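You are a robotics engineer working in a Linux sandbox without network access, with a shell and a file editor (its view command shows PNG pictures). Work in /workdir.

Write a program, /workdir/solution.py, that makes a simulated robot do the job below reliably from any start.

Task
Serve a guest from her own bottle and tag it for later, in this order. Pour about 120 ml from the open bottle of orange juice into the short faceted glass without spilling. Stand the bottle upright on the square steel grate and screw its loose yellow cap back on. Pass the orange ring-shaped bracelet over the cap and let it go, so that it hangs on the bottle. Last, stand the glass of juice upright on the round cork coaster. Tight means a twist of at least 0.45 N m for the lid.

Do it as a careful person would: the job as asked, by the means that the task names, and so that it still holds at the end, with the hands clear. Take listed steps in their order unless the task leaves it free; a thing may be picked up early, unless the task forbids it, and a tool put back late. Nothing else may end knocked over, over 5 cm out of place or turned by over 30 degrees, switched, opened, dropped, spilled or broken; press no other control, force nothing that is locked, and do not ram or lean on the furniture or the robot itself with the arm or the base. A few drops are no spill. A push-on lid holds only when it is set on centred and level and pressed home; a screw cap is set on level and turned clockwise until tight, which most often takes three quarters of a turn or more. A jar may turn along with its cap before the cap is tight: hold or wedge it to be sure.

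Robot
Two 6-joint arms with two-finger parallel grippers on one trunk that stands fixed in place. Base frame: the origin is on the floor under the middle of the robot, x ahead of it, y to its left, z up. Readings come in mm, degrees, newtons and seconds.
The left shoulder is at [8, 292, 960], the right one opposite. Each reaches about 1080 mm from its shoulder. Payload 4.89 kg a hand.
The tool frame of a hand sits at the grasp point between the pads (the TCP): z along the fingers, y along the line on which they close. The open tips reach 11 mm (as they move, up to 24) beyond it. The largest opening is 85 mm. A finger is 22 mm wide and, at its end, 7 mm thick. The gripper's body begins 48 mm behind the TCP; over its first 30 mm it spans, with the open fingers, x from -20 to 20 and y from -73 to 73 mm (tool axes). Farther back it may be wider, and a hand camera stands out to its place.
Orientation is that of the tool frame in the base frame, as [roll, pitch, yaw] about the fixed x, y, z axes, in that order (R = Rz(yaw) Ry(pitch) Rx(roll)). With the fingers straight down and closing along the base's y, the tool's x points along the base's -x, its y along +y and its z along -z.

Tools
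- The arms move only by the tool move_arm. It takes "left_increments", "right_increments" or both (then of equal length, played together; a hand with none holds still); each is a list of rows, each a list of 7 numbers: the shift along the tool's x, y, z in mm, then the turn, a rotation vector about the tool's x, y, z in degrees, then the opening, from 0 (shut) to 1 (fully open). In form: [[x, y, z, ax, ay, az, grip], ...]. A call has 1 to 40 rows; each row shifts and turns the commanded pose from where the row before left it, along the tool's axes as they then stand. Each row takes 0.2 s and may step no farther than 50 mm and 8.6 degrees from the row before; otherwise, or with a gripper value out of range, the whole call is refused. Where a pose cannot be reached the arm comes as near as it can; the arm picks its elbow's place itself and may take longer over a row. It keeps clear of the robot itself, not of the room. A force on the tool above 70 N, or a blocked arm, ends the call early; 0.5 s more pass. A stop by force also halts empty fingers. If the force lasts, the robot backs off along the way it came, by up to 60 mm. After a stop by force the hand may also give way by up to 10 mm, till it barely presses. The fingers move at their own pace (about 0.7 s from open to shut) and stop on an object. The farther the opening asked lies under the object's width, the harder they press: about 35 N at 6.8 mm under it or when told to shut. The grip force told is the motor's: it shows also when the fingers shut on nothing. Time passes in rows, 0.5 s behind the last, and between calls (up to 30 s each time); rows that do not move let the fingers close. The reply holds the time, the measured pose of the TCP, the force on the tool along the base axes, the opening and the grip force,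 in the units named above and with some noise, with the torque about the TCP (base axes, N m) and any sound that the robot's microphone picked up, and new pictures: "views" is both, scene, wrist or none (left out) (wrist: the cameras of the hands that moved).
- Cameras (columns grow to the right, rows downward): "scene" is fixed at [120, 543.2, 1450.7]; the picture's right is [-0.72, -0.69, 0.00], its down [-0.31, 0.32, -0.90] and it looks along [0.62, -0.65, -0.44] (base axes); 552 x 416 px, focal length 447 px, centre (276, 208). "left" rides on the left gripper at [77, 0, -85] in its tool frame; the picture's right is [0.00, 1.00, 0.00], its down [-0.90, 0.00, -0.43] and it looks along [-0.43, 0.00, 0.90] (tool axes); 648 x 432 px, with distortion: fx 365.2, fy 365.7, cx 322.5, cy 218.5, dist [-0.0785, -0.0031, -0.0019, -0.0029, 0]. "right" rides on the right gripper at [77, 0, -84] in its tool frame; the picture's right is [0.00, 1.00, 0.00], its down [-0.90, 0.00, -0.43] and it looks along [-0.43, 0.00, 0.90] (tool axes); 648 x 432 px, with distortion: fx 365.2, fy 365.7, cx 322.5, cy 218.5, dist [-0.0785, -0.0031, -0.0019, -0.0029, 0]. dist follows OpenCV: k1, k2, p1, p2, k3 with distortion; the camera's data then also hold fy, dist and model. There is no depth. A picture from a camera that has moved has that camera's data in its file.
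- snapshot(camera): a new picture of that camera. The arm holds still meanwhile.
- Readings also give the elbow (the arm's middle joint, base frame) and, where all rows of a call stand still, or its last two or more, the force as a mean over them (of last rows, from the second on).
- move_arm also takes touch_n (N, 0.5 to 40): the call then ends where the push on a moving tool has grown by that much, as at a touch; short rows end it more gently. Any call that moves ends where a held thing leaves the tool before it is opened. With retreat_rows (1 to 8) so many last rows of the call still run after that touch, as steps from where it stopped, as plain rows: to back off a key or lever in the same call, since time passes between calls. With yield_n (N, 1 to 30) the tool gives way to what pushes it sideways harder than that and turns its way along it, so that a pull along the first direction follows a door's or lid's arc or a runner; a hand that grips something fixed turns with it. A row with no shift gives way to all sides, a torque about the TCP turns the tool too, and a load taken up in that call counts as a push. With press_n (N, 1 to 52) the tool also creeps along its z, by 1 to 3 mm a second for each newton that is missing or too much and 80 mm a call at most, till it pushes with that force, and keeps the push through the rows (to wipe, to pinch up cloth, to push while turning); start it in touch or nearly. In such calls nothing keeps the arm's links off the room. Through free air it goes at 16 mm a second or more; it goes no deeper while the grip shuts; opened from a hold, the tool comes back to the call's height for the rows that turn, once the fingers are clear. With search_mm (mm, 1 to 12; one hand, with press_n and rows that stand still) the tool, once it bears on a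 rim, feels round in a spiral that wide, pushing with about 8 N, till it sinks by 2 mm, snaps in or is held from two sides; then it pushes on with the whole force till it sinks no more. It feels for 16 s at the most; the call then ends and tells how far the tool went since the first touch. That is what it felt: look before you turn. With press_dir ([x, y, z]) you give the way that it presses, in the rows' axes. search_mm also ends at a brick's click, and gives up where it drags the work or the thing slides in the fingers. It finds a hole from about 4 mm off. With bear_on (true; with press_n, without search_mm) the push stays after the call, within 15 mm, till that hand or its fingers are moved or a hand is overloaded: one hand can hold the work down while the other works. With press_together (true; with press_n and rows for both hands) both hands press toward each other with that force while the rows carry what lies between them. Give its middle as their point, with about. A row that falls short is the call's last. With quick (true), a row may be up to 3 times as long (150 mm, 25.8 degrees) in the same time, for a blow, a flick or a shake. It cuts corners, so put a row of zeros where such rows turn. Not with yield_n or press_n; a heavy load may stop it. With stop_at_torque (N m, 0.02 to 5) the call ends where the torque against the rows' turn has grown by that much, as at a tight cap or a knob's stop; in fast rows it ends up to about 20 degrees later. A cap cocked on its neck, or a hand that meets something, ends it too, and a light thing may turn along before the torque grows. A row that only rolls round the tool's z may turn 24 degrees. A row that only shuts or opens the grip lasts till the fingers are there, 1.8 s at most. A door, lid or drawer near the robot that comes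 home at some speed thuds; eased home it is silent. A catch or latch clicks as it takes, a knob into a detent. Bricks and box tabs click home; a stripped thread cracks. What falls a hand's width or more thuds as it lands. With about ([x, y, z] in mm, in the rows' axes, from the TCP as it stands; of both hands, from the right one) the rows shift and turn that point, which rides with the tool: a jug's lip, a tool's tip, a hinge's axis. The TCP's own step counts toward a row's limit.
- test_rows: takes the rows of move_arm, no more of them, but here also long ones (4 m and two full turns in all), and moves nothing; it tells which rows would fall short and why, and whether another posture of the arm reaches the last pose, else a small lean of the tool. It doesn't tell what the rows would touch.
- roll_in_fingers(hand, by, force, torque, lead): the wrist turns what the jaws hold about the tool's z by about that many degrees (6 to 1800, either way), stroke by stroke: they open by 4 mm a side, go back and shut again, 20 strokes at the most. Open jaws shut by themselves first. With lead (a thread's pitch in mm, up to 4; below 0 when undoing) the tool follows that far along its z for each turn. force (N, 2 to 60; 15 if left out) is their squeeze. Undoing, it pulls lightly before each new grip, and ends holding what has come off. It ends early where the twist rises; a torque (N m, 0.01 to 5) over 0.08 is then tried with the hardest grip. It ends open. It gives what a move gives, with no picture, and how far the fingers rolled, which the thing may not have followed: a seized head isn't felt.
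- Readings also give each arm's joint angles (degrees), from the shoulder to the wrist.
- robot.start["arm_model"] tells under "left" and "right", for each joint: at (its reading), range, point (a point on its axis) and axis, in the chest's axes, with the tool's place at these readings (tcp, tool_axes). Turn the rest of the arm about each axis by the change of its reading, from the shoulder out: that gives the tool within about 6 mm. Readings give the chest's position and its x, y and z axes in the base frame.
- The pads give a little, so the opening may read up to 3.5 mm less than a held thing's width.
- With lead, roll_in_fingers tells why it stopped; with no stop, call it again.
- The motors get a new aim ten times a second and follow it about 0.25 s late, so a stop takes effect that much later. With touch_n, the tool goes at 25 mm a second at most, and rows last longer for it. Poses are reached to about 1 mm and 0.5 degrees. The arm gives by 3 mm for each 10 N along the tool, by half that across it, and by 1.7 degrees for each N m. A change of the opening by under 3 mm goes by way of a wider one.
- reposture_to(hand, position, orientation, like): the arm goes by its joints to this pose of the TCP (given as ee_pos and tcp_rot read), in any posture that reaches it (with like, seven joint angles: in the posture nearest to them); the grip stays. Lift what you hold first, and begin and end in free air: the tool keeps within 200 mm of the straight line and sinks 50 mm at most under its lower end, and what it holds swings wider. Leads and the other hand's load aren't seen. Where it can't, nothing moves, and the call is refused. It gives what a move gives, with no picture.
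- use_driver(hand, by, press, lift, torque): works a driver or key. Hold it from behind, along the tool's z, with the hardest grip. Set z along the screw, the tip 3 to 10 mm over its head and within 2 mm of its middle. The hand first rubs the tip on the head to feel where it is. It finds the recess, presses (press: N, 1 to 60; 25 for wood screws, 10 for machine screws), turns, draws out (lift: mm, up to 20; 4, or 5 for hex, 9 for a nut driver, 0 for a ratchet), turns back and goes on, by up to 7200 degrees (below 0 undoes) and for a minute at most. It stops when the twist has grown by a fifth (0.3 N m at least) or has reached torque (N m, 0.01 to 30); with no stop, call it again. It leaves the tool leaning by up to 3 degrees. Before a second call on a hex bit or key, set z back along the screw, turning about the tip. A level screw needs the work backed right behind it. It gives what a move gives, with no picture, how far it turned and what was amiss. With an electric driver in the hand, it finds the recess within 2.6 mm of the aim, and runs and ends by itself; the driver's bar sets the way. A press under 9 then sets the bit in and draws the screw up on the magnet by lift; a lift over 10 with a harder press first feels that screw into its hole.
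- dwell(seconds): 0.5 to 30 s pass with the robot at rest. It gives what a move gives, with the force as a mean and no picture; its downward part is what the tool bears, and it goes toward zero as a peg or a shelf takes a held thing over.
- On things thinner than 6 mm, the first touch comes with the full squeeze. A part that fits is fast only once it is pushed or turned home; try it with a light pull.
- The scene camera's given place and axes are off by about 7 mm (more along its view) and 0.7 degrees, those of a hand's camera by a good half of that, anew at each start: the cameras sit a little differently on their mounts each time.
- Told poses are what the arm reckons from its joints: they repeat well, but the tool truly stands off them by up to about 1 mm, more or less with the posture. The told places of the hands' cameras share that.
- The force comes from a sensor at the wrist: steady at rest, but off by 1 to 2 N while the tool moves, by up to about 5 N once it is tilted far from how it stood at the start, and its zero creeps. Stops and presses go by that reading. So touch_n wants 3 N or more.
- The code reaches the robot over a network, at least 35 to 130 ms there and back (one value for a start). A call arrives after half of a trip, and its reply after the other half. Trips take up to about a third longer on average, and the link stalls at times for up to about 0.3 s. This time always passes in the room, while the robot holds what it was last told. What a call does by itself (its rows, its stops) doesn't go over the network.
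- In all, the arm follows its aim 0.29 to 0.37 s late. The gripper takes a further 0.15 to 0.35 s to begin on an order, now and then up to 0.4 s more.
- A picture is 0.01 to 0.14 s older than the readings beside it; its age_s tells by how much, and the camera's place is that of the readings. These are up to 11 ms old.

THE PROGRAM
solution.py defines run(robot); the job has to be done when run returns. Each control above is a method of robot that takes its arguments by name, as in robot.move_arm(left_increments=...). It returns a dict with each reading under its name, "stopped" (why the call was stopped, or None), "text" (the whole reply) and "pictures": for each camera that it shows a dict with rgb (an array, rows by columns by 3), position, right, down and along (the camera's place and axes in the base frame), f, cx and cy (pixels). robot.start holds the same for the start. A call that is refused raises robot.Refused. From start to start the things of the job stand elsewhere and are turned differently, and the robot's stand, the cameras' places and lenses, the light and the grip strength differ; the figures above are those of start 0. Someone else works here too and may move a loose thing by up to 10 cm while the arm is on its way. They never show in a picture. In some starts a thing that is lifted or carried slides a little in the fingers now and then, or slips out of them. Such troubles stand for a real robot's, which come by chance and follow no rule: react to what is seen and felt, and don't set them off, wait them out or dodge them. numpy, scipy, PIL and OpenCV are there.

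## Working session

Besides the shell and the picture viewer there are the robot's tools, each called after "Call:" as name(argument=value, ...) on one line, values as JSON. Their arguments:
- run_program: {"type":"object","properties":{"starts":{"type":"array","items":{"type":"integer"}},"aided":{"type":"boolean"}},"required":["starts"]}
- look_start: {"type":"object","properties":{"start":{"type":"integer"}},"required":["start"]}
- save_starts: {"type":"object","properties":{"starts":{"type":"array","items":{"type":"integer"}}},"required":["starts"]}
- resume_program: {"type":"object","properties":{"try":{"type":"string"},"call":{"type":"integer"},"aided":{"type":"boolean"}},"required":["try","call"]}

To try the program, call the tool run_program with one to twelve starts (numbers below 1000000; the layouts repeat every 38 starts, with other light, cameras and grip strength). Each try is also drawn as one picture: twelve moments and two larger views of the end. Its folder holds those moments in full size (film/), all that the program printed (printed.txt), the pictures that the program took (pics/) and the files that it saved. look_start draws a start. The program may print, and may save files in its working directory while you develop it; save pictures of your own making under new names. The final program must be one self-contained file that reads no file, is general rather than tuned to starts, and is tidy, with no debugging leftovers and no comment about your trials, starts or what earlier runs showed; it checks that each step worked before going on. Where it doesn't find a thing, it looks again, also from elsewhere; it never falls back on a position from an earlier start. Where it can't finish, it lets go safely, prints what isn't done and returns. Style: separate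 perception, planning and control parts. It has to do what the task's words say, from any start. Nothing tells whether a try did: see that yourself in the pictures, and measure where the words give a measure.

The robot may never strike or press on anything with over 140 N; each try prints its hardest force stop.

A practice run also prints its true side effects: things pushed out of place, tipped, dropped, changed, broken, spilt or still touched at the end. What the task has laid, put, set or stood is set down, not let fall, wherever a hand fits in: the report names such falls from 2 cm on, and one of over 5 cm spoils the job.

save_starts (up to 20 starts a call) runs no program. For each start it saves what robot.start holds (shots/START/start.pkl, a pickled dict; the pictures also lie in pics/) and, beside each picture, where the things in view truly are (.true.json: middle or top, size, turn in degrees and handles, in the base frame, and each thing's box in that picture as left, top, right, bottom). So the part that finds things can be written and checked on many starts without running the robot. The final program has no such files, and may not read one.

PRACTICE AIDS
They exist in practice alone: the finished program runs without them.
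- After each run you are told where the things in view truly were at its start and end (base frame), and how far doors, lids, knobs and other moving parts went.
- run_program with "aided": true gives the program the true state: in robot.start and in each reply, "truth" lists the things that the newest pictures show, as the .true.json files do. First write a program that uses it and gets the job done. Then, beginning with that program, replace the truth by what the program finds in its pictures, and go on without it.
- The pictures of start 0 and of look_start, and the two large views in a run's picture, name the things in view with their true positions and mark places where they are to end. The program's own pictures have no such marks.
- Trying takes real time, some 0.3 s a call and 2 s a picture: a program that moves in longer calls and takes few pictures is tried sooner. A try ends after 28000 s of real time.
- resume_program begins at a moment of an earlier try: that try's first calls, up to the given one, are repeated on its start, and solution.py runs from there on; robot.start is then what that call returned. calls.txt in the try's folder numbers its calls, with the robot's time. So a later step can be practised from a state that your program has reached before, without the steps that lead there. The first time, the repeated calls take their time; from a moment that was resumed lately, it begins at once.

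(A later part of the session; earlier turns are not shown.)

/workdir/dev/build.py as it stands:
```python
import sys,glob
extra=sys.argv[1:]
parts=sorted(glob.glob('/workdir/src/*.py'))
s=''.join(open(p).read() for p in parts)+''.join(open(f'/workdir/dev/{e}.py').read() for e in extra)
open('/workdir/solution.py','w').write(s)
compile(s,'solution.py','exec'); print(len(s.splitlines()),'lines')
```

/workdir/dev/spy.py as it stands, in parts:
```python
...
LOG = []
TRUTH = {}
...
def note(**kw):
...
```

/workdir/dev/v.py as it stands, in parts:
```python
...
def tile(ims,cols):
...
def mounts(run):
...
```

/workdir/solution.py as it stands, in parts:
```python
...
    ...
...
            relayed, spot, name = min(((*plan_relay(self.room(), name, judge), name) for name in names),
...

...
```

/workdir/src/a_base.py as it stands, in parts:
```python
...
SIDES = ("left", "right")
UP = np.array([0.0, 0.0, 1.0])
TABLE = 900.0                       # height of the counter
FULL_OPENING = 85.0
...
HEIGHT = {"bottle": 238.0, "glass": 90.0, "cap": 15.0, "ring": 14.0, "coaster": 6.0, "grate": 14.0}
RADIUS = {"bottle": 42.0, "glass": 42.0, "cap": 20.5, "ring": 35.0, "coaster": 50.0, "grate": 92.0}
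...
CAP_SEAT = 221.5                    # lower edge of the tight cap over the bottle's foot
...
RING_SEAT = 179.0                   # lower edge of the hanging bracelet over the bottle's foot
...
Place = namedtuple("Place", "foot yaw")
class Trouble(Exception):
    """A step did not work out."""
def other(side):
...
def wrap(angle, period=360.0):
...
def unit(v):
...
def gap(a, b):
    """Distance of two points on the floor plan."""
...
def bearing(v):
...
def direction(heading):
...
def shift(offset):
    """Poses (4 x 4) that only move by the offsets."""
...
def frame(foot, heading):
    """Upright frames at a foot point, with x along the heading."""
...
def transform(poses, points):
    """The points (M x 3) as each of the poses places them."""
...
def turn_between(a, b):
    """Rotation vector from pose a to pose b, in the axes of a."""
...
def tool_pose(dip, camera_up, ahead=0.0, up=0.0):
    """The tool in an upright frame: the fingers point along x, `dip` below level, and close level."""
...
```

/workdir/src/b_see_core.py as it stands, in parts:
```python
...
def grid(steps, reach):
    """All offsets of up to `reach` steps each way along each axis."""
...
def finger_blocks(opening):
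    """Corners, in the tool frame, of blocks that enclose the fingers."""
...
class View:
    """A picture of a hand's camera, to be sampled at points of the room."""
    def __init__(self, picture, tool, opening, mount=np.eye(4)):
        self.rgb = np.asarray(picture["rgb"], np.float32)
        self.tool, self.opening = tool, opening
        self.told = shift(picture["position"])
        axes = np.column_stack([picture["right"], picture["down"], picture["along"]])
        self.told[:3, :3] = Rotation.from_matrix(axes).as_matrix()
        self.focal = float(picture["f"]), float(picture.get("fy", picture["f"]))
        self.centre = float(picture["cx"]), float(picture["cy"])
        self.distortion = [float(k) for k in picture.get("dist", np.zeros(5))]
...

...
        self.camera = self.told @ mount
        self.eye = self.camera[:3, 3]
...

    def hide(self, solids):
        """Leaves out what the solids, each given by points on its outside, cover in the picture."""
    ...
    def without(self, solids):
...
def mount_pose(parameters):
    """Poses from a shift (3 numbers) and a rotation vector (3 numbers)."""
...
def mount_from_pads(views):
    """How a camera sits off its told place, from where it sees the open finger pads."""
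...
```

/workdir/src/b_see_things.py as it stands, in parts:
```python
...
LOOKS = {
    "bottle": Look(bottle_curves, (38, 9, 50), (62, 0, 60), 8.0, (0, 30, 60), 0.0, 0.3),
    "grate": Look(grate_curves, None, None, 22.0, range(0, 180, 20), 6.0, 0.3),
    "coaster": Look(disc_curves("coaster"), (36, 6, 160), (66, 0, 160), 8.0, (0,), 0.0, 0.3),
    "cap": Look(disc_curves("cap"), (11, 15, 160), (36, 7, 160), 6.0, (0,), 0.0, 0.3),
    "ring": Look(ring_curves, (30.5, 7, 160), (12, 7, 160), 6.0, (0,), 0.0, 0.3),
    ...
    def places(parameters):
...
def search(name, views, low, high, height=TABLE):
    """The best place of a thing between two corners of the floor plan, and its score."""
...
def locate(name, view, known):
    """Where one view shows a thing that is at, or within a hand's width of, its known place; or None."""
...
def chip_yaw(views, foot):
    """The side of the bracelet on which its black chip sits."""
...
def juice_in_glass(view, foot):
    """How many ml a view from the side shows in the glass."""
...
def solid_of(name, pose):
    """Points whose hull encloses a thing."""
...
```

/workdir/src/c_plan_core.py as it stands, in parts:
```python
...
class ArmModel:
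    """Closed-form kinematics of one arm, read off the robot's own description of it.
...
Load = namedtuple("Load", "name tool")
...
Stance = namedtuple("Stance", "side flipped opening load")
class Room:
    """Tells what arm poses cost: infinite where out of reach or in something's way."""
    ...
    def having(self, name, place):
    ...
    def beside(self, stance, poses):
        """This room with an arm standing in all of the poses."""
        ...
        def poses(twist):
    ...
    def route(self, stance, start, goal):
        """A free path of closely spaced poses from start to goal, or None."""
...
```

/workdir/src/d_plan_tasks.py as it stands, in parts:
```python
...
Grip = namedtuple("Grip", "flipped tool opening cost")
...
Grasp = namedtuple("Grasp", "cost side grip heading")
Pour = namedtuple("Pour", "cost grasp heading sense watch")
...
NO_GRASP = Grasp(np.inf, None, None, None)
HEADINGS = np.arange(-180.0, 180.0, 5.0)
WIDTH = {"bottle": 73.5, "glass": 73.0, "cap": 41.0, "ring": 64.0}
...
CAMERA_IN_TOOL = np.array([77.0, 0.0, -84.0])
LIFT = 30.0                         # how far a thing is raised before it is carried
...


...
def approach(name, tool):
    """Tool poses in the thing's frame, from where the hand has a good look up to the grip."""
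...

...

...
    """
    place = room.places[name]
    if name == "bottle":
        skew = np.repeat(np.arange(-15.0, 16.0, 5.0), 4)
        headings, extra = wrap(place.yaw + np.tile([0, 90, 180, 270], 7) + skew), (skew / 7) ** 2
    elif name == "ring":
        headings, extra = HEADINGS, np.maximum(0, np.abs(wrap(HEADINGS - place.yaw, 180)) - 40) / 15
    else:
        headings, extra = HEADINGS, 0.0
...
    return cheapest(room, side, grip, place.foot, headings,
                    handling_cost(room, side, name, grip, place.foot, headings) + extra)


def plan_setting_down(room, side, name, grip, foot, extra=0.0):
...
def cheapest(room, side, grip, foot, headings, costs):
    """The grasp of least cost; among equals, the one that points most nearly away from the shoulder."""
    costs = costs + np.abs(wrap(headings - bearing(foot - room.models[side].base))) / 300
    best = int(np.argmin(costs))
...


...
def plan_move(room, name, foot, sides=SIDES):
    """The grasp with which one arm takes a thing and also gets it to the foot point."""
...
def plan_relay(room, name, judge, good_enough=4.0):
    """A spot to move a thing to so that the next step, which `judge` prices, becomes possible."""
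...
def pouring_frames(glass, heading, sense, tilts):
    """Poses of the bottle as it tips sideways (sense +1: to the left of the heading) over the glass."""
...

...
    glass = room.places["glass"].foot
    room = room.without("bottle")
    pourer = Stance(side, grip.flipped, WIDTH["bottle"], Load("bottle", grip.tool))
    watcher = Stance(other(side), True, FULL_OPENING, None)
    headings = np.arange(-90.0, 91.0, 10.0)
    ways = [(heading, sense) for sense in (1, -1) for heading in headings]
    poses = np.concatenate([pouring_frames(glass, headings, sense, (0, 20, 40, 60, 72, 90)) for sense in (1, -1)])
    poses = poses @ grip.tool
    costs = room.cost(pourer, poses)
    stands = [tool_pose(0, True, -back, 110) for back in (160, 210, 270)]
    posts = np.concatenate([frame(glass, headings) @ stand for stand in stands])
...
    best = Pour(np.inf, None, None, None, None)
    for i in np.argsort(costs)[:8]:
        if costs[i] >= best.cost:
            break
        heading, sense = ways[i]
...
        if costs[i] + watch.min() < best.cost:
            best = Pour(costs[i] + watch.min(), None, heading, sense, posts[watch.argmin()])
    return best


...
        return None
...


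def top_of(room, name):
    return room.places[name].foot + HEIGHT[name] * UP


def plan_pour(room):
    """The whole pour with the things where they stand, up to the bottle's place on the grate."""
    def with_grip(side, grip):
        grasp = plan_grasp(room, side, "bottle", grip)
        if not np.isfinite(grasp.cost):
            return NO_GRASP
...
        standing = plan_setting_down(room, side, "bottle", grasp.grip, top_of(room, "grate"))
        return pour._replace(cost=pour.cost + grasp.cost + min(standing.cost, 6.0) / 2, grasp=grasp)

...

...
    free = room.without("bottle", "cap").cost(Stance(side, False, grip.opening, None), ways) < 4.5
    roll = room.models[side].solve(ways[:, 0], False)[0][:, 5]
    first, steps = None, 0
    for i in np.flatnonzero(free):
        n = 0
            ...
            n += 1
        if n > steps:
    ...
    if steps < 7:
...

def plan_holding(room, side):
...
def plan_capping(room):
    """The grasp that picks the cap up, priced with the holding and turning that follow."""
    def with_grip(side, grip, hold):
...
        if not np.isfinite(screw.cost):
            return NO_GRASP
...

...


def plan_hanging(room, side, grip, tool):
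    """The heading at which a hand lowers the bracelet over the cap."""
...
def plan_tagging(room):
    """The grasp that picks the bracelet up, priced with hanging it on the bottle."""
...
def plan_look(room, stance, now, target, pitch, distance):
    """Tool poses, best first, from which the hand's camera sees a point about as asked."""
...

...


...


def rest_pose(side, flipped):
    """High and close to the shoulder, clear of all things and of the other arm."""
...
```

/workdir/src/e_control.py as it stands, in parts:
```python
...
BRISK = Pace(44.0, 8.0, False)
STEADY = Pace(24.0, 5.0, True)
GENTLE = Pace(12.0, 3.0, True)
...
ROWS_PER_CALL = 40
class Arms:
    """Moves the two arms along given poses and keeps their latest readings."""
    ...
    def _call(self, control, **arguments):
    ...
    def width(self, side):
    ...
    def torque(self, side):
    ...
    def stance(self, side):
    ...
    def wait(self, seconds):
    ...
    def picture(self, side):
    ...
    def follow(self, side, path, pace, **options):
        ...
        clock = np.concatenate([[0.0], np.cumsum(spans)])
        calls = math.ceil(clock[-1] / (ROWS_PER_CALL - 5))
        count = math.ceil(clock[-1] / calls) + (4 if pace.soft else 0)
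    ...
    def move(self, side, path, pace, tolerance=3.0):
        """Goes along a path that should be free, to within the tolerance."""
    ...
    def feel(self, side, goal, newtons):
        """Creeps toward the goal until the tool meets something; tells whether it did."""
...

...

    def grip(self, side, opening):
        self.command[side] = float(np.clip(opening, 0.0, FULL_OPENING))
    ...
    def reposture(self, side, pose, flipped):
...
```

```bash
cd /workdir; cat > src/f_bench.py <<'E'

ATTEMPTS = 5


class Bench:
    """The two arms at the counter and what is known of the things on it: looks, takes and puts."""

    def __init__(self, robot):
        self.arms = Arms(robot)
        self.mounts = {side: np.eye(4) for side in SIDES}
        self.places = {}                # of the things that stand free
        self.floor = OVER_ALL_THINGS    # the arms stay above it
        self.juice = 0.0                # in the glass

    # ---- getting about ----

    def room(self, side=None):
        """The counter as it is known; for one arm, with the other arm where it stands."""
        room = Room(self.arms.models, self.places, self.floor)
        return room.beside(self.arms.stance(other(side)), self.arms.pose(other(side))) if side else room

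    def travel(self, side, goal, ignoring=()):
        arms = self.arms
        path = self.room(side).without(*ignoring).route(arms.stance(side), arms.pose(side), goal)
        if path is None:
            raise Trouble(f"the {side} arm has no free way")
        arms.move(side, path, STEADY if arms.load[side] else BRISK)

    def park(self, side):
        rest = rest_pose(side, self.arms.stance(side).flipped)
        if not close_to(self.arms.pose(side), rest):
            self.travel(side, rest)

    def set_posture(self, side, flipped):
        if self.arms.stance(side).flipped != flipped:
            self.park(side)
            self.arms.reposture(side, rest_pose(side, flipped), flipped)

    # ---- looking ----

    def view(self, side):
        arms = self.arms
        view = View(arms.picture(side), arms.pose(side), arms.width(side), self.mounts[side])
        return view.hide(self.other_arm_solids(side))

    def other_arm_solids(self, side):
        balls, load = self.room(side).balls, self.arms.load[other(side)]
        corners = unit(grid((1, 1, 1), 1))
        solids = [ball[:3] + ball[3] * corners for ball in balls if ball[3] > 0]
        return solids + ([solid_of(load.name, self.held_pose(other(side)))] if load else [])

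    def held_pose(self, side):
        return self.arms.pose(side) @ np.linalg.inv(self.arms.load[side].tool)

    def look_of(self, name):
        return "served glass" if name == "glass" and self.juice > 30 else name

    def overview(self, side, stops):
        views = []
        for flipped, pose in stops:
            self.set_posture(side, flipped)
            self.travel(side, pose)
            views.append(self.view(side))
        self.park(side)
        return views

    def survey(self):
        """Finds out how the cameras sit, and where all things are."""
        views = []
        for side in SIDES:
            own = self.overview(side, survey_stops(side, 0))
            self.mounts[side] = mount_pose(mount_from_pads(own))
            views += [view.mounted(self.mounts[side]) for view in own]
        for name in ("bottle", "grate", "coaster", "cap", "ring", "glass"):
            self.search_counter(name, views)

    def search_counter(self, name, views):
        """Finds a thing anywhere on the counter, taking more pictures until the views show it."""
        for round_ in range(1, 4):
            clear = [view.without(solid_of(n, frame(*p)) for n, p in self.places.items() if n != name)
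                     for view in views]
            place, score = search(self.look_of(name), clear, *WORK_AREA)
            if score >= 0.8 * LOOKS[self.look_of(name)].least:
                self.places[name] = place._replace(yaw=chip_yaw(clear, place.foot)) if name == "ring" else place
                if "bottle" in self.places:
                    self.floor = TABLE
                return
            self.floor = OVER_ALL_THINGS
            for side in SIDES:
                if not self.arms.load[side]:
                    views += self.overview(side, survey_stops(side, round_))
        raise Trouble(f"the {name} is nowhere to be seen")

    def spot(self, side, name):
        """One look at a thing from where the hand is; tells how far it is from where it was thought to be."""
        view, known = self.view(side), self.places[name]
        in_front = [solid_of(n, frame(*p)) for n, p in self.places.items()
                    if HEIGHT[n] > 50 and n != name and gap(p.foot, view.eye) < gap(known.foot, view.eye) + 20
                    and HEIGHT[n] > HEIGHT[name] and (n == "bottle" or self.juice > 30)]
        place = locate(self.look_of(name), view.hide(in_front), known)
        if place is None:
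            return np.inf
        self.places[name] = place._replace(yaw=chip_yaw([view], place.foot)) if name == "ring" else place
        return gap(place.foot, known.foot)

    def look_at(self, side, name, pitch=55.0, distance=330.0, keep_clear=None):
        """Brings a hand's camera to where it sees a thing well, and looks."""
        arms, room = self.arms, self.room(side)
        if keep_clear is not None:
            room = room.beside(arms.stance(other(side)), keep_clear)
        target = self.places[name].foot + min(HEIGHT[name] / 2, 60) * UP
        for pose in plan_look(room, arms.stance(side), arms.pose(side), target, pitch, distance)[:4]:
            try:
                self.travel(side, pose)
            except Trouble:
                continue
            return self.spot(side, name)
        return np.inf

    def find(self, side, name):
        """Looks for a thing that is not where it was thought to be: from above, then all over the counter."""
        for hand, pitch, distance in ((side, 60, 450), (other(side), 60, 450), (side, 42, 520)):
            if not self.arms.load[hand]:
                found = np.isfinite(self.look_at(hand, name, pitch, distance))
                if hand != side:
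                    self.park(hand)
                if found:
                    return
        self.search_counter(name, [])

    # ---- handling ----

    def take(self, name, plan):
        """Closes a hand on a thing in the way that `plan` finds best for the room; gives the grasp."""
        arms = self.arms
        for _ in range(ATTEMPTS):
            grasp = plan(self.room())
            if not np.isfinite(grasp.cost):
                raise Trouble(f"there is no way to take the {name}")
            side = grasp.side
            if not arms.load[other(side)]:
                self.park(other(side))
            heading = self.reach(name, grasp)
            if heading is None:
                continue
            tool = np.linalg.inv(frame(self.places[name].foot, heading)) @ arms.pose(side)
            if abs(arms.grip(side, 0.0) - WIDTH[name]) < WIDTH_SLACK:
                tool[1, 3] = 0.0
                arms.load[side] = Load(name, tool)
                del self.places[name]
                return grasp._replace(heading=heading)
            arms.grip(side, grasp.grip.opening)
            self.back_off(side, name, grasp.grip.tool)
            self.find(side, name)
        raise Trouble(f"the {name} could not be taken")

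    def reach(self, name, grasp):
        """Brings the open fingers round a thing, looking on the way; gives the heading, or None to plan anew."""
        arms, side, grip, heading = self.arms, grasp.side, grasp.grip, grasp.heading
        look, near, _, hold = approach(name, grip.tool)
        self.set_posture(side, grip.flipped)
        arms.grip(side, grip.opening)
        self.travel(side, frame(self.places[name].foot, heading) @ look)
        for step, slack in ((near, 20.0), (hold, 10.0)):
            here, off = arms.pose(side), self.spot(side, name)
            if off <= slack:
                heading = plan_grasp(self.room(side), side, name, grip, heading).heading
            if off > slack or heading is None:
                arms.move(side, [here @ np.linalg.inv(near) @ look if step is hold else here], GENTLE)
                if not np.isfinite(off):
                    self.find(side, name)
                return None
            arms.move(side, [frame(self.places[name].foot, heading) @ step], GENTLE, 1.0)
        return heading

    def back_off(self, side, name, tool):
        """Draws the open fingers away from a thing, the way they came."""
        thing = self.arms.pose(side) @ np.linalg.inv(tool)
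        self.arms.move(side, thing @ approach(name, tool)[2::-1], GENTLE)

    def lift(self, side):
        self.arms.move(side, [shift(LIFT * UP) @ self.arms.pose(side)], GENTLE)
        self.check_hold(side)

    def check_hold(self, side):
        """Makes sure that the hand still holds its thing, and sees how the thing sits in the fingers."""
        arms, name = self.arms, self.arms.load[side].name
        if abs(arms.width(side) - WIDTH[name]) > WIDTH_SLACK:
            raise Trouble(f"the {name} slipped out")
        self.view(side)

    def release(self, side):
        """Opens the hand, leaving its thing where it is, and backs off."""
        arms, (name, tool), thing = self.arms, self.arms.load[side], self.held_pose(side)
        arms.grip(side, WIDTH[name] + 24)
        arms.load[side] = None
        self.back_off(side, name, tool)
        return Place(thing[:3, 3], bearing(thing[:3, 0]))

    def put(self, side, foot, extra=0.0, onto=None):
        """Carries the held thing to a foot point, or onto another thing, and sets it down there."""
        arms, name = self.arms, self.arms.load[side].name
        for _ in range(ATTEMPTS):
            foot = top_of(self.room(), onto) if onto else foot
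            grip = Grip(arms.stance(side).flipped, arms.load[side].tool, FULL_OPENING, 0.0)
            placing = plan_setting_down(self.room(), side, name, grip, foot, extra)
            if not np.isfinite(placing.cost):
                raise Trouble(f"there is no way to set the {name} down")
            above = frame(foot + LIFT * UP, placing.heading) @ grip.tool
            if onto:
                ways = [above, *(frame(foot, placing.heading) @ approach(name, grip.tool))]
                off = self.look_at(other(side), onto, keep_clear=np.array(ways))
                if not np.isfinite(off):
                    self.find(other(side), onto)
                if off > 15:
                    continue
            self.travel(side, frame(top_of(self.room(), onto) + LIFT * UP, placing.heading) @ grip.tool if onto else above)
            self.check_hold(side)
            if not onto or not 15 < self.spot(other(side), onto) < np.inf:
                break
        if not arms.feel(side, shift(-(LIFT + 10) * UP) @ arms.pose(side), 4.0):
            raise Trouble(f"the {name} met nothing to stand on")
        place = self.release(side)
        self.places[name] = place._replace(foot=np.append(place.foot[:2], foot[2]))
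        if self.spot(side, name) > 15:
            raise Trouble(f"the {name} did not stay where it was set down")

    def carry(self, name, foot):
        side = self.take(name, lambda room: plan_move(room, name, foot)).side
        self.lift(side)
        self.put(side, foot)

    def make_way(self, judge, names):
        """Moves one of the things to a better spot if the step that `judge` prices is too awkward as they stand."""
        cost = judge(self.room())
        if cost > AWKWARD:
            relayed, name, spot = min(((*plan_relay(self.room(), name, judge), name) for name in names),
                                      key=lambda relay: relay[0])
            if relayed + 2 < cost:
                self.carry(spot, name)
E
cat > src/g_job.py <<'E'

# ======================================================================================
# The job
# ======================================================================================

PORTION = 120.0


def pour(bench):
    """Takes the bottle and pours the portion while the other hand watches the glass."""
    arms = bench.arms
    bench.make_way(lambda room: plan_pour(room).cost, ("glass", "bottle"))
    grasp = bench.take("bottle", lambda room: plan_pour(room).grasp)
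    side, watcher = grasp.side, other(grasp.side)
    bench.set_posture(watcher, True)
    lifted = False
    for _ in range(ATTEMPTS):
        plan = plan_tipping(bench.room(), side, grasp.grip, arms.pose(side))
        if not np.isfinite(plan.cost):
            raise Trouble("the bottle cannot be tipped over the glass")
        bench.travel(watcher, plan.watch)
        off = bench.spot(watcher, "glass")
        if off <= 15:
            if not lifted:
                bench.lift(side)
                lifted = True
            bench.travel(side, pouring_frames(bench.places["glass"].foot, plan.heading, plan.sense, [0])[0] @ arms.load[side].tool)
            bench.check_hold(side)
            off = bench.spot(watcher, "glass")
            if off <= 8:
                return tip(bench, side, plan)
        if not np.isfinite(off):
            bench.find(watcher, "glass")
    raise Trouble("the glass does not stay in one place")


def tip(bench, side, plan):
    """Tips the bottle by what the other hand's camera sees in the glass, and rights it again."""
    arms, glass, tilt = bench.arms, bench.places["glass"].foot, 0.0

    def tip_to(goal, pace):
        nonlocal tilt
        tilts = np.linspace(tilt, goal, 2 + int(abs(goal - tilt) / 4))[1:]
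        arms.move(side, pouring_frames(glass, plan.heading, plan.sense, tilts) @ arms.load[side].tool, pace)
        tilt = goal

    def measure():
        bench.juice = juice_in_glass(bench.view(other(side)), glass)
        return arms.readings["time"], bench.juice

    try:
        tip_to(60.0, STEADY)
        bench.check_hold(side)
        for _ in range(4):
            history = [measure()]
            while (step := pouring_step(history, tilt, PORTION)) is not None:
                if tilt + step > STEEPEST_TILT or len(history) > 80:
                    raise Trouble("the juice does not arrive in the glass")
                tip_to(tilt + step, BRISK)
                history.append(measure())
            last = tilt
            tip_to(tilt - 12, BRISK)
            arms.wait(3.0)
            if measure()[1] > PORTION - 9:
                return
            tip_to(last - 1.5, STEADY)
    finally:
        tip_to(0.0, STEADY)


def stand_bottle(bench):
    """Sets the bottle on the grate, turned so that a hand can hold it while the cap goes on."""
    side = next((side for side in SIDES if bench.arms.load[side]), None)
    if side is None:
        side = bench.take("bottle", lambda room: plan_move(room, "bottle", top_of(room, "grate"))).side
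        bench.lift(side)
    bench.put(side, None, capping_costs(bench.room()), onto="grate")


def screw_cap(bench):
    arms = bench.arms
    bench.make_way(lambda room: plan_capping(room).cost, ("cap", "glass"))
    grasp = bench.take("cap", plan_capping)
    side, holder = grasp.side, other(grasp.side)
    bench.lift(side)
    bench.park(side)
    bench.check_hold(side)
    bench.take("bottle", lambda room: plan_holding(room, holder))
    bottle = bench.held_pose(holder)
    screw = plan_strokes(bench.room(side), side, grasp.grip, arms.load[side].tool, bottle[:3, 3])
    if not np.isfinite(screw.cost):
        raise Trouble("there is no room to turn the cap")
    seat = bottle[:3, 3] + CAP_SEAT * UP
    bench.travel(side, frame(seat + 55 * UP, screw.first) @ arms.load[side].tool)
    bench.check_hold(side)
    arms.move(side, [frame(seat + 16 * UP, screw.first) @ arms.load[side].tool], GENTLE, 0.6)
    bench.check_hold(side)
    arms.feel(side, frame(seat - 4 * UP, screw.first) @ arms.load[side].tool, 3.0)
    print("cap over seat at touch", bench.held_pose(side)[2, 3] - seat[2], screw.first, screw.last)
    tighten(bench, side, screw, seat)
    bench.release(side)
    bench.view(side)
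    bench.park(side)
    place = bench.release(holder)
    bench.places["bottle"] = place


def tighten(bench, side, screw, seat):
    arms, turned = bench.arms, 0.0
    tool = arms.load[side].tool
    slack = arms.torque(side)[2]
    while turned < 720:
        start = bearing(bench.held_pose(side)[:3, 0])
        left = (start - screw.last) % 360
        if left < 8 or left > 345:
            arms.grip(side, WIDTH["cap"] + 12)
            foot = np.append(seat[:2], bench.held_pose(side)[2, 3])
            arms.move(side, frame(foot, np.linspace(screw.last, screw.first, 12)) @ tool, BRISK, 0.6)
            slack = arms.torque(side)[2]
            arms.grip(side, 0.0)
            continue
        twist = arms.torque(side)[2] - slack
        if twist > 0.62:
            return
        step, sweep = (1.5, 9.0) if twist > 0.15 else (6.0, min(left, 200))
        arms.screw(side, bench.held_pose(side)[:3, 3], min(sweep, left), step, 8.0, max(0.1, 0.3 - twist))
        turned += (start - bearing(bench.held_pose(side)[:3, 0]) + 20) % 360 - 20
        print("turned", round(turned), "twist", round(arms.torque(side)[2] - slack, 2), "high", bench.held_pose(side)[:3, 3] - seat, arms.readings["stopped"] is not None)
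    raise Trouble("the cap does not get tight")


def hang_bracelet(bench):
    arms = bench.arms
    bench.make_way(lambda room: plan_tagging(room).cost, ("ring",))
    grasp = bench.take("ring", plan_tagging)
    side = grasp.side
    bench.lift(side)
    hanging = plan_hanging(bench.room(side), side, grasp.grip, arms.load[side].tool)
    seat = bench.places["bottle"].foot + RING_SEAT * UP
    bench.travel(side, frame(seat + 100 * UP, hanging.heading) @ arms.load[side].tool)
    bench.check_hold(side)
    arms.move(side, [frame(seat + 68 * UP, hanging.heading) @ arms.load[side].tool], GENTLE, 1.0)
    bench.check_hold(side)
    arms.feel(side, frame(seat + 4 * UP, hanging.heading) @ arms.load[side].tool, 3.0)
    print("ring over seat", bench.held_pose(side)[:3, 3] - seat)
    bench.release(side)
    bench.view(side)


def serve_glass(bench):
    def plan(room):
        return plan_move(room, "glass", top_of(room, "coaster"))

    bench.make_way(lambda room: plan(room).cost, ("glass",))
    side = bench.take("glass", plan).side
    bench.lift(side)
    bench.put(side, None, onto="coaster")


def run(robot):
    bench = Bench(robot)
    bench.survey()
    for step in (pour, stand_bottle, screw_cap, hang_bracelet, serve_glass):
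        step(bench)
    for side in SIDES:
        bench.park(side)
E
python - <<'E'
p='/workdir/src/d_plan_tasks.py'; s=open(p).read()
s=s.replace('''CAMERA_IN_TOOL =''','''WIDTH_SLACK = 6.0                   # how far from its width the fingers may stop on a thing
CAMERA_IN_TOOL =''')
s=s.replace('''LIFT = 30.0                         # how far a thing is raised before it is carried
''','''LIFT = 30.0                         # how far a thing is raised before it is carried
AWKWARD = 5.0                       # the cost of a step above which things are better moved first
STEEPEST_TILT = 84.0
OVER_ALL_THINGS = TABLE + 245
WORK_AREA = (380.0, -560.0), (1200.0, 600.0)
''')
s=s.replace('''def plan_grasp(room, side, name, grip):
    """The best heading to take a thing from: the bottle by its flats, the bracelet beside its chip."""
''','''def plan_grasp(room, side, name, grip, near=None):
    """The best heading, near a given one if any, to take a thing from.

    The bottle is taken by its flats and the bracelet beside its chip.
    """
''')
s=s.replace('''        headings, extra = HEADINGS, 0.0
    return cheapest(room, side, grip, place.foot, headings,
''','''        headings, extra = HEADINGS, 0.0
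    if near is not None:
        turn = np.abs(wrap(headings - near))
        extra = extra + np.where(turn < 16, turn / 50, np.inf)
    return cheapest(room, side, grip, place.foot, headings,
''')
s=s.replace('''    return Grasp(costs[best], side, grip, headings[best])
''','''    return Grasp(costs[best], side, grip, headings[best]) if np.isfinite(costs[best]) else NO_GRASP
''')
s=s.replace('''def plan_tipping(room, side, grip):
    """Cost, heading and sense of the pour for an arm that holds the bottle, and the watcher's pose."""
''','''def plan_tipping(room, side, grip, now):
    """Heading and sense of the pour for an arm that has the bottle at pose `now`, and the watcher's pose."""
''')
s=s.replace('''    best = Pour(np.inf, None, None, None, None)
    for i in np.argsort(costs)[:8]:
        if costs[i] >= best.cost:
            break
        heading, sense = ways[i]
        slant = np.abs(np.cos(np.radians(np.tile(headings, 3) - heading - 90 * sense)))
        watch = room.beside(pourer, poses[i]).cost(watcher, posts[:, None]) / 2
        watch += slant ** 2 + np.repeat((0.0, 0.6, 1.5), len(headings))
''','''    behind = glass + np.array([90, 130, 170])[:, None, None] * direction(headings)
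    clutter = sum((np.linalg.norm((behind - place.foot)[..., :2], axis=-1) < RADIUS[name] + 35).any(0)
                  for name, place in room.places.items() if name in ("cap", "ring", "coaster"))
    best = Pour(np.inf, None, None, None, None)
    for i in np.argsort(costs)[:8]:
        if costs[i] >= best.cost:
            break
        heading, sense = ways[i]
        slant = np.cos(np.radians(headings - heading - 90 * sense))
        watch = room.beside(pourer, np.array([now, *poses[i]])).cost(watcher, posts[:, None]) / 2
        watch += np.tile(slant ** 2 + clutter, 3) + np.repeat((0.0, 0.6, 1.5), len(headings))
''')
s=s.replace('''def top_of(room, name):''','''def pouring_step(history, tilt, portion):
    """How much farther to tip, from the (time, ml) seen so far; None when it is time to stop."""
    times, amounts = np.array(history[-4:]).T
    flow = max(0.0, np.polyfit(times, amounts, 1)[0]) if len(times) > 1 else 0.0
    if amounts[-1] + 1.3 * flow >= portion:
        return None
    if amounts[-1] < 3:
        return 3.0 if tilt < 68 else 1.0
    return 0.5 if flow < (6.0 if amounts[-1] < portion - 35 else 3.0) else 0.0


def top_of(room, name):''')
s=s.replace('''        pour = plan_tipping(room, side, grasp.grip)
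''','''        pour = plan_tipping(room, side, grip, frame(room.places["bottle"].foot, grasp.heading) @ grip.tool)
''')
s=s.replace('''def plan_strokes(room, side, grip, tool):
    """The widest clockwise sweep of headings in which a hand can turn the cap on the bottle."""
    seat = room.places["bottle"].foot + CAP_SEAT * UP
    ways = frame(seat, HEADINGS)[:, None] @ shift([(0, 0, 0), (0, 0, 25)]) @ tool
''','''def plan_strokes(room, side, grip, tool, foot):
    """The widest clockwise sweep of headings in which a hand can turn the cap on a bottle."""
    ways = frame(foot + CAP_SEAT * UP, HEADINGS)[:, None] @ shift([(0, 0, 0), (0, 0, 30)]) @ tool
''')
s=s.replace('''        held = frame(room.places["bottle"].foot, hold.heading) @ hold.grip.tool
        screw = plan_strokes(room.beside(Stance(hold.side, True, WIDTH["bottle"], None), held), side, grip, grip.tool)
''','''        foot = room.places["bottle"].foot
        holding = room.beside(Stance(hold.side, True, WIDTH["bottle"], None), frame(foot, hold.heading) @ hold.grip.tool)
        screw = plan_strokes(holding, side, grip, grip.tool, foot)
''')
s=s.replace('''def plan_hanging(room, side, grip, tool):''','''def capping_costs(room):
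    """For each heading that the bottle may be set on the grate at, how awkward the capping gets."""
    yaws = np.arange(0.0, 90.0, 15.0)
    costs = [min(plan_capping(room.having("bottle", Place(top_of(room, "grate"), yaw))).cost, 15.0) for yaw in yaws]
    return np.interp(HEADINGS, yaws, costs, period=90.0)


def plan_hanging(room, side, grip, tool):''')
s=s.replace('''def rest_pose(side, flipped):''','''def survey_stops(side, round_):
    """Postures and poses from which a hand's camera sees its half of the counter; others for each round."""
    y, forward, turn = ((170, 0, 0), (60, -50, 15), (300, 30, -20), (200, -90, -10))[round_]
    sign = 1 if side == "left" else -1
    rows = ((False, 430, 1260, 90), (False, 640, 1230, 90), (False, 790, 1200, 70), (True, 620, 1220, 25))
    return [(flipped, frame((x + forward, sign * y - 30, z), sign * turn) @ tool_pose(dip, flipped))
            for flipped, x, z, dip in rows]


def close_to(a, b):
    return np.linalg.norm(a[:3, 3] - b[:3, 3]) < 10 and np.linalg.norm(turn_between(a, b)) < 4


def rest_pose(side, flipped):''')
open(p,'w').write(s)
p='/workdir/src/b_see_core.py'; s=open(p).read()
s=s.replace('''        self.features = {}
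        self.set_mount(mount)

    def set_mount(self, mount):
        """Corrects the told place of the camera."""
        self.camera = self.told @ mount
        self.eye = self.camera[:3, 3]
        self.hidden, self.layers = np.zeros(self.rgb.shape[:2], np.uint8), {}
        self.hide(transform(self.tool, block) for block in finger_blocks(self.opening))
''','''        self.features, self.layers, self.hidden = {}, {}, np.zeros(self.rgb.shape[:2], np.uint8)
        self.mounted(mount)

    def mounted(self, mount):
        """Corrects the told place of the camera, and hides the hand's own fingers."""
        self.camera = self.told @ mount
        self.eye = self.camera[:3, 3]
        return self.hide(transform(self.tool, block) for block in finger_blocks(self.opening))
''')
open(p,'w').write(s)
p='/workdir/src/e_control.py'; s=open(p).read()
s=s.replace('''        calls = math.ceil(clock[-1] / (ROWS_PER_CALL - 5))''','''        calls = math.ceil(clock[-1] / (ROWS_PER_CALL - 5))''')
s=s.replace('''    def grip(self, side, opening):''','''    def screw(self, side, point, degrees, step, newtons, torque):
        """Turns clockwise about the upright through a point while pressing down, until the twist grows."""
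        tool, count = self.pose(side), math.ceil(degrees / step)
        up, about = tool[:3, :3].T @ UP, tool[:3, :3].T @ (point - tool[:3, 3])
        row = [0.0, 0.0, 0.0, *(-up * degrees / count).tolist(), self.command[side] / FULL_OPENING]
        self._call("move_arm", **{side + "_increments": [row] * count}, about=about.tolist(),
                   press_n=newtons, press_dir=(-up).tolist(), stop_at_torque=torque)

    def grip(self, side, opening):''')
open(p,'w').write(s)
p='/workdir/src/f_bench.py'; s=open(p).read()
s=s.replace('''            relayed, name, spot = min(''','''            relayed, spot, name = min(''').replace("self.carry(spot, name)","self.carry(name, spot)")
open(p,'w').write(s)
E
cat > dev/trace.py <<'E'

def _wrap(cls, meth, after):
    f = getattr(cls, meth)
    def g(self, *a, **k):
        r = f(self, *a, **k); after(self, r, *a, **k); return r
    setattr(cls, meth, g)
def _t(b): return '%5.0f #%d' % (b.arms.readings['time'], sum(e['call'] != 'note' for e in LOG) - 1)
def _err(b, name):
    if name not in TRUTH or name not in b.places: return ''
    p, t = b.places[name], TRUTH[name]
    return 'err %s' % (p.foot[:2] - t['centre'][:2]) + (' yaw %.0f' % wrap(p.yaw - t['yaw'], 90) if name == 'bottle' else '')
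def _spot(b, r, side, name):
    note(what='spot', name=name, place=b.places[name], off=r, juice=b.juice)
    print(_t(b), 'spot', side[0], name, 'off %.1f' % r, b.places[name].foot, _err(b, name))
_wrap(Bench, 'spot', _spot)
_wrap(Bench, 'search_counter', lambda b, r, name, views: print(_t(b), 'found', name, b.places[name].foot, _err(b, name)))
_wrap(Bench, 'take', lambda b, r, name, plan: print(_t(b), 'took', name, r.side, 'dip %.0f' % math.degrees(math.asin(-r.grip.tool[2, 2])), 'heading %.0f' % r.heading, 'cost %.1f' % r.cost, 'width', b.arms.width(r.side)))
_wrap(Bench, 'check_hold', lambda b, r, side: note(what='hold', side=side, load=tuple(b.arms.load[side])))
_wrap(Bench, 'survey', lambda b, r: note(what='mounts', mounts=b.mounts))
_ps = pouring_step
def pouring_step(history, tilt, portion):
    r = _ps(history, tilt, portion); print('   %.1f:%.0f' % (tilt, history[-1][1]), end='' if r is not None else '\n'); return r
_wrap(Bench, 'put', lambda b, r, side, *a, **k: print(_t(b), 'put; juice %.0f' % b.juice))
E
sed -i "s/note(what='spot', name=name, place=b.places\[name\]/note(what='spot', name=name, place=tuple(b.places[name])/" dev/trace.py
python dev/build.py spy trace; cd dev; sed -i 's/plan_tipping(R,a,LEVEL_GRIPS\[0\])/plan_tipping(R,a,LEVEL_GRIPS[0],rest_pose(a,True))/' t9.py; python t6.py | cut -c1-150 | grep -E "NONE|relay|inf"; python - <<'E'
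from t6 import *
d=pickle.load(open(f'/workdir/shots/0/start.pkl','rb')); M={a:ArmModel(d,a) for a in SIDES}
for side in SIDES:
    R=Room(M,{},OVER_ALL_THINGS).beside(Stance(other(side),False,85,None),rest_pose(other(side),False))
    print([[round(float(R.cost(Stance(side,f,85,None),p[None,None])[0]),1) for f,p in survey_stops(side,r)] for r in range(4)])
E
```

```text
1709 lines
 0 pour NONE relay c2.1 [850.  60. 900.] -> r d0 h-2 c0.6 || cap[ 744 -116] r d90 h25 c0.5 ring r d90 h30 c0.3 glass l d16 h-50 c0.1 0.8s
 1 pour NONE relay c8.4 [730.  60. 900.] -> r d0 h11 c0.2 || cap[716 -64] r d45 h30 c12.1 ring r d48 h10 c2.0 glass l d16 h-30 c0.0 0.4s
 4 pour NONE relay c2.9 [910. 120. 900.] -> r d0 h18 c0.0 || cap[ 796 -160] r d75 h90 c4.0 ring r d75 h15 c0.5 glass l d16 h-20 c0.0 0.4s
 6 pour l d0 h-50 c1.2 | h10 s-1 c4.4 relay c2.1 [880.  30. 900.] -> r d0 h35 c0.2 || cap[600 -22] l d90 h-40 c0.5 ring r d60 h35 c1.1 glass r d16 h45
 7 pour NONE relay c7.1 [940. 150. 900.] -> r d0 h-15 c2.0 || cap[776  18] r d60 h80 c5.4 ring r d60 h30 c1.1 glass l d16 h-40 c0.2 0.9s
12 pour NONE relay c1.8 [820.  60. 900.] -> r d0 h51 c0.3 || cap[784 -60] r d75 h25 c3.3 ring r d75 h10 c0.7 glass l d16 h-70 c1.4 0.6s
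13 pour NONE relay c1.8 [820.   0. 900.] -> r d0 h-21 c0.1 || cap[600  19] l d75 h-35 c2.5 ring l d75 h-55 c0.5 glass l d16 h15 c0.2 0.8s
14 pour NONE relay c1.9 [910.  30. 900.] -> r d0 h15 c0.0 || cap[ 628 -110] r d90 h35 c0.5 ring r d75 h10 c0.5 glass l d16 h-40 c0.2 0.9s
17 pour NONE relay c2.7 [880.   0. 900.] -> l d0 h28 c1.0 || cap[742  36] l d75 h-155 c3.5 ring r d90 h55 c0.1 glass l d16 h-35 c0.1 1.7s
23 pour r d0 h-12 c6.0 | h-10 s1 c7.3 relay c5.9 [ 850. -150.  900.] || cap[ 694 -114] l d75 h60 c3.1 ring r d75 h5 c0.5 glass r d16 h25 c0.1 1.3s
29 pour NONE relay c4.6 [730.   0. 900.] -> r d0 h26 c0.2 || cap[ 776 -140] l d60 h-30 c6.1 ring r d38 h-30 c4.7 glass r d16 h30 c0.0 0.7s
30 pour NONE relay c3.0 [910.  30. 900.] -> r d0 h-37 c0.2 || cap[ 700 -216] r d90 h105 c1.3 ring r d90 h20 c0.4 glass l d16 h-25 c0.0 0.5s
[[0.0, 0.0, 0.0, 0.0], [0.0, 0.0, 0.0, 0.0], [0.0, 0.0, 0.0, 0.0], [0.0, 0.0, 0.0, 0.0]]
[[0.0, 0.0, 0.0, 0.0], [0.0, 0.0, 0.0, 0.0], [0.0, 0.0, 0.0, 0.0], [0.0, 0.0, 0.0, 0.0]]
```

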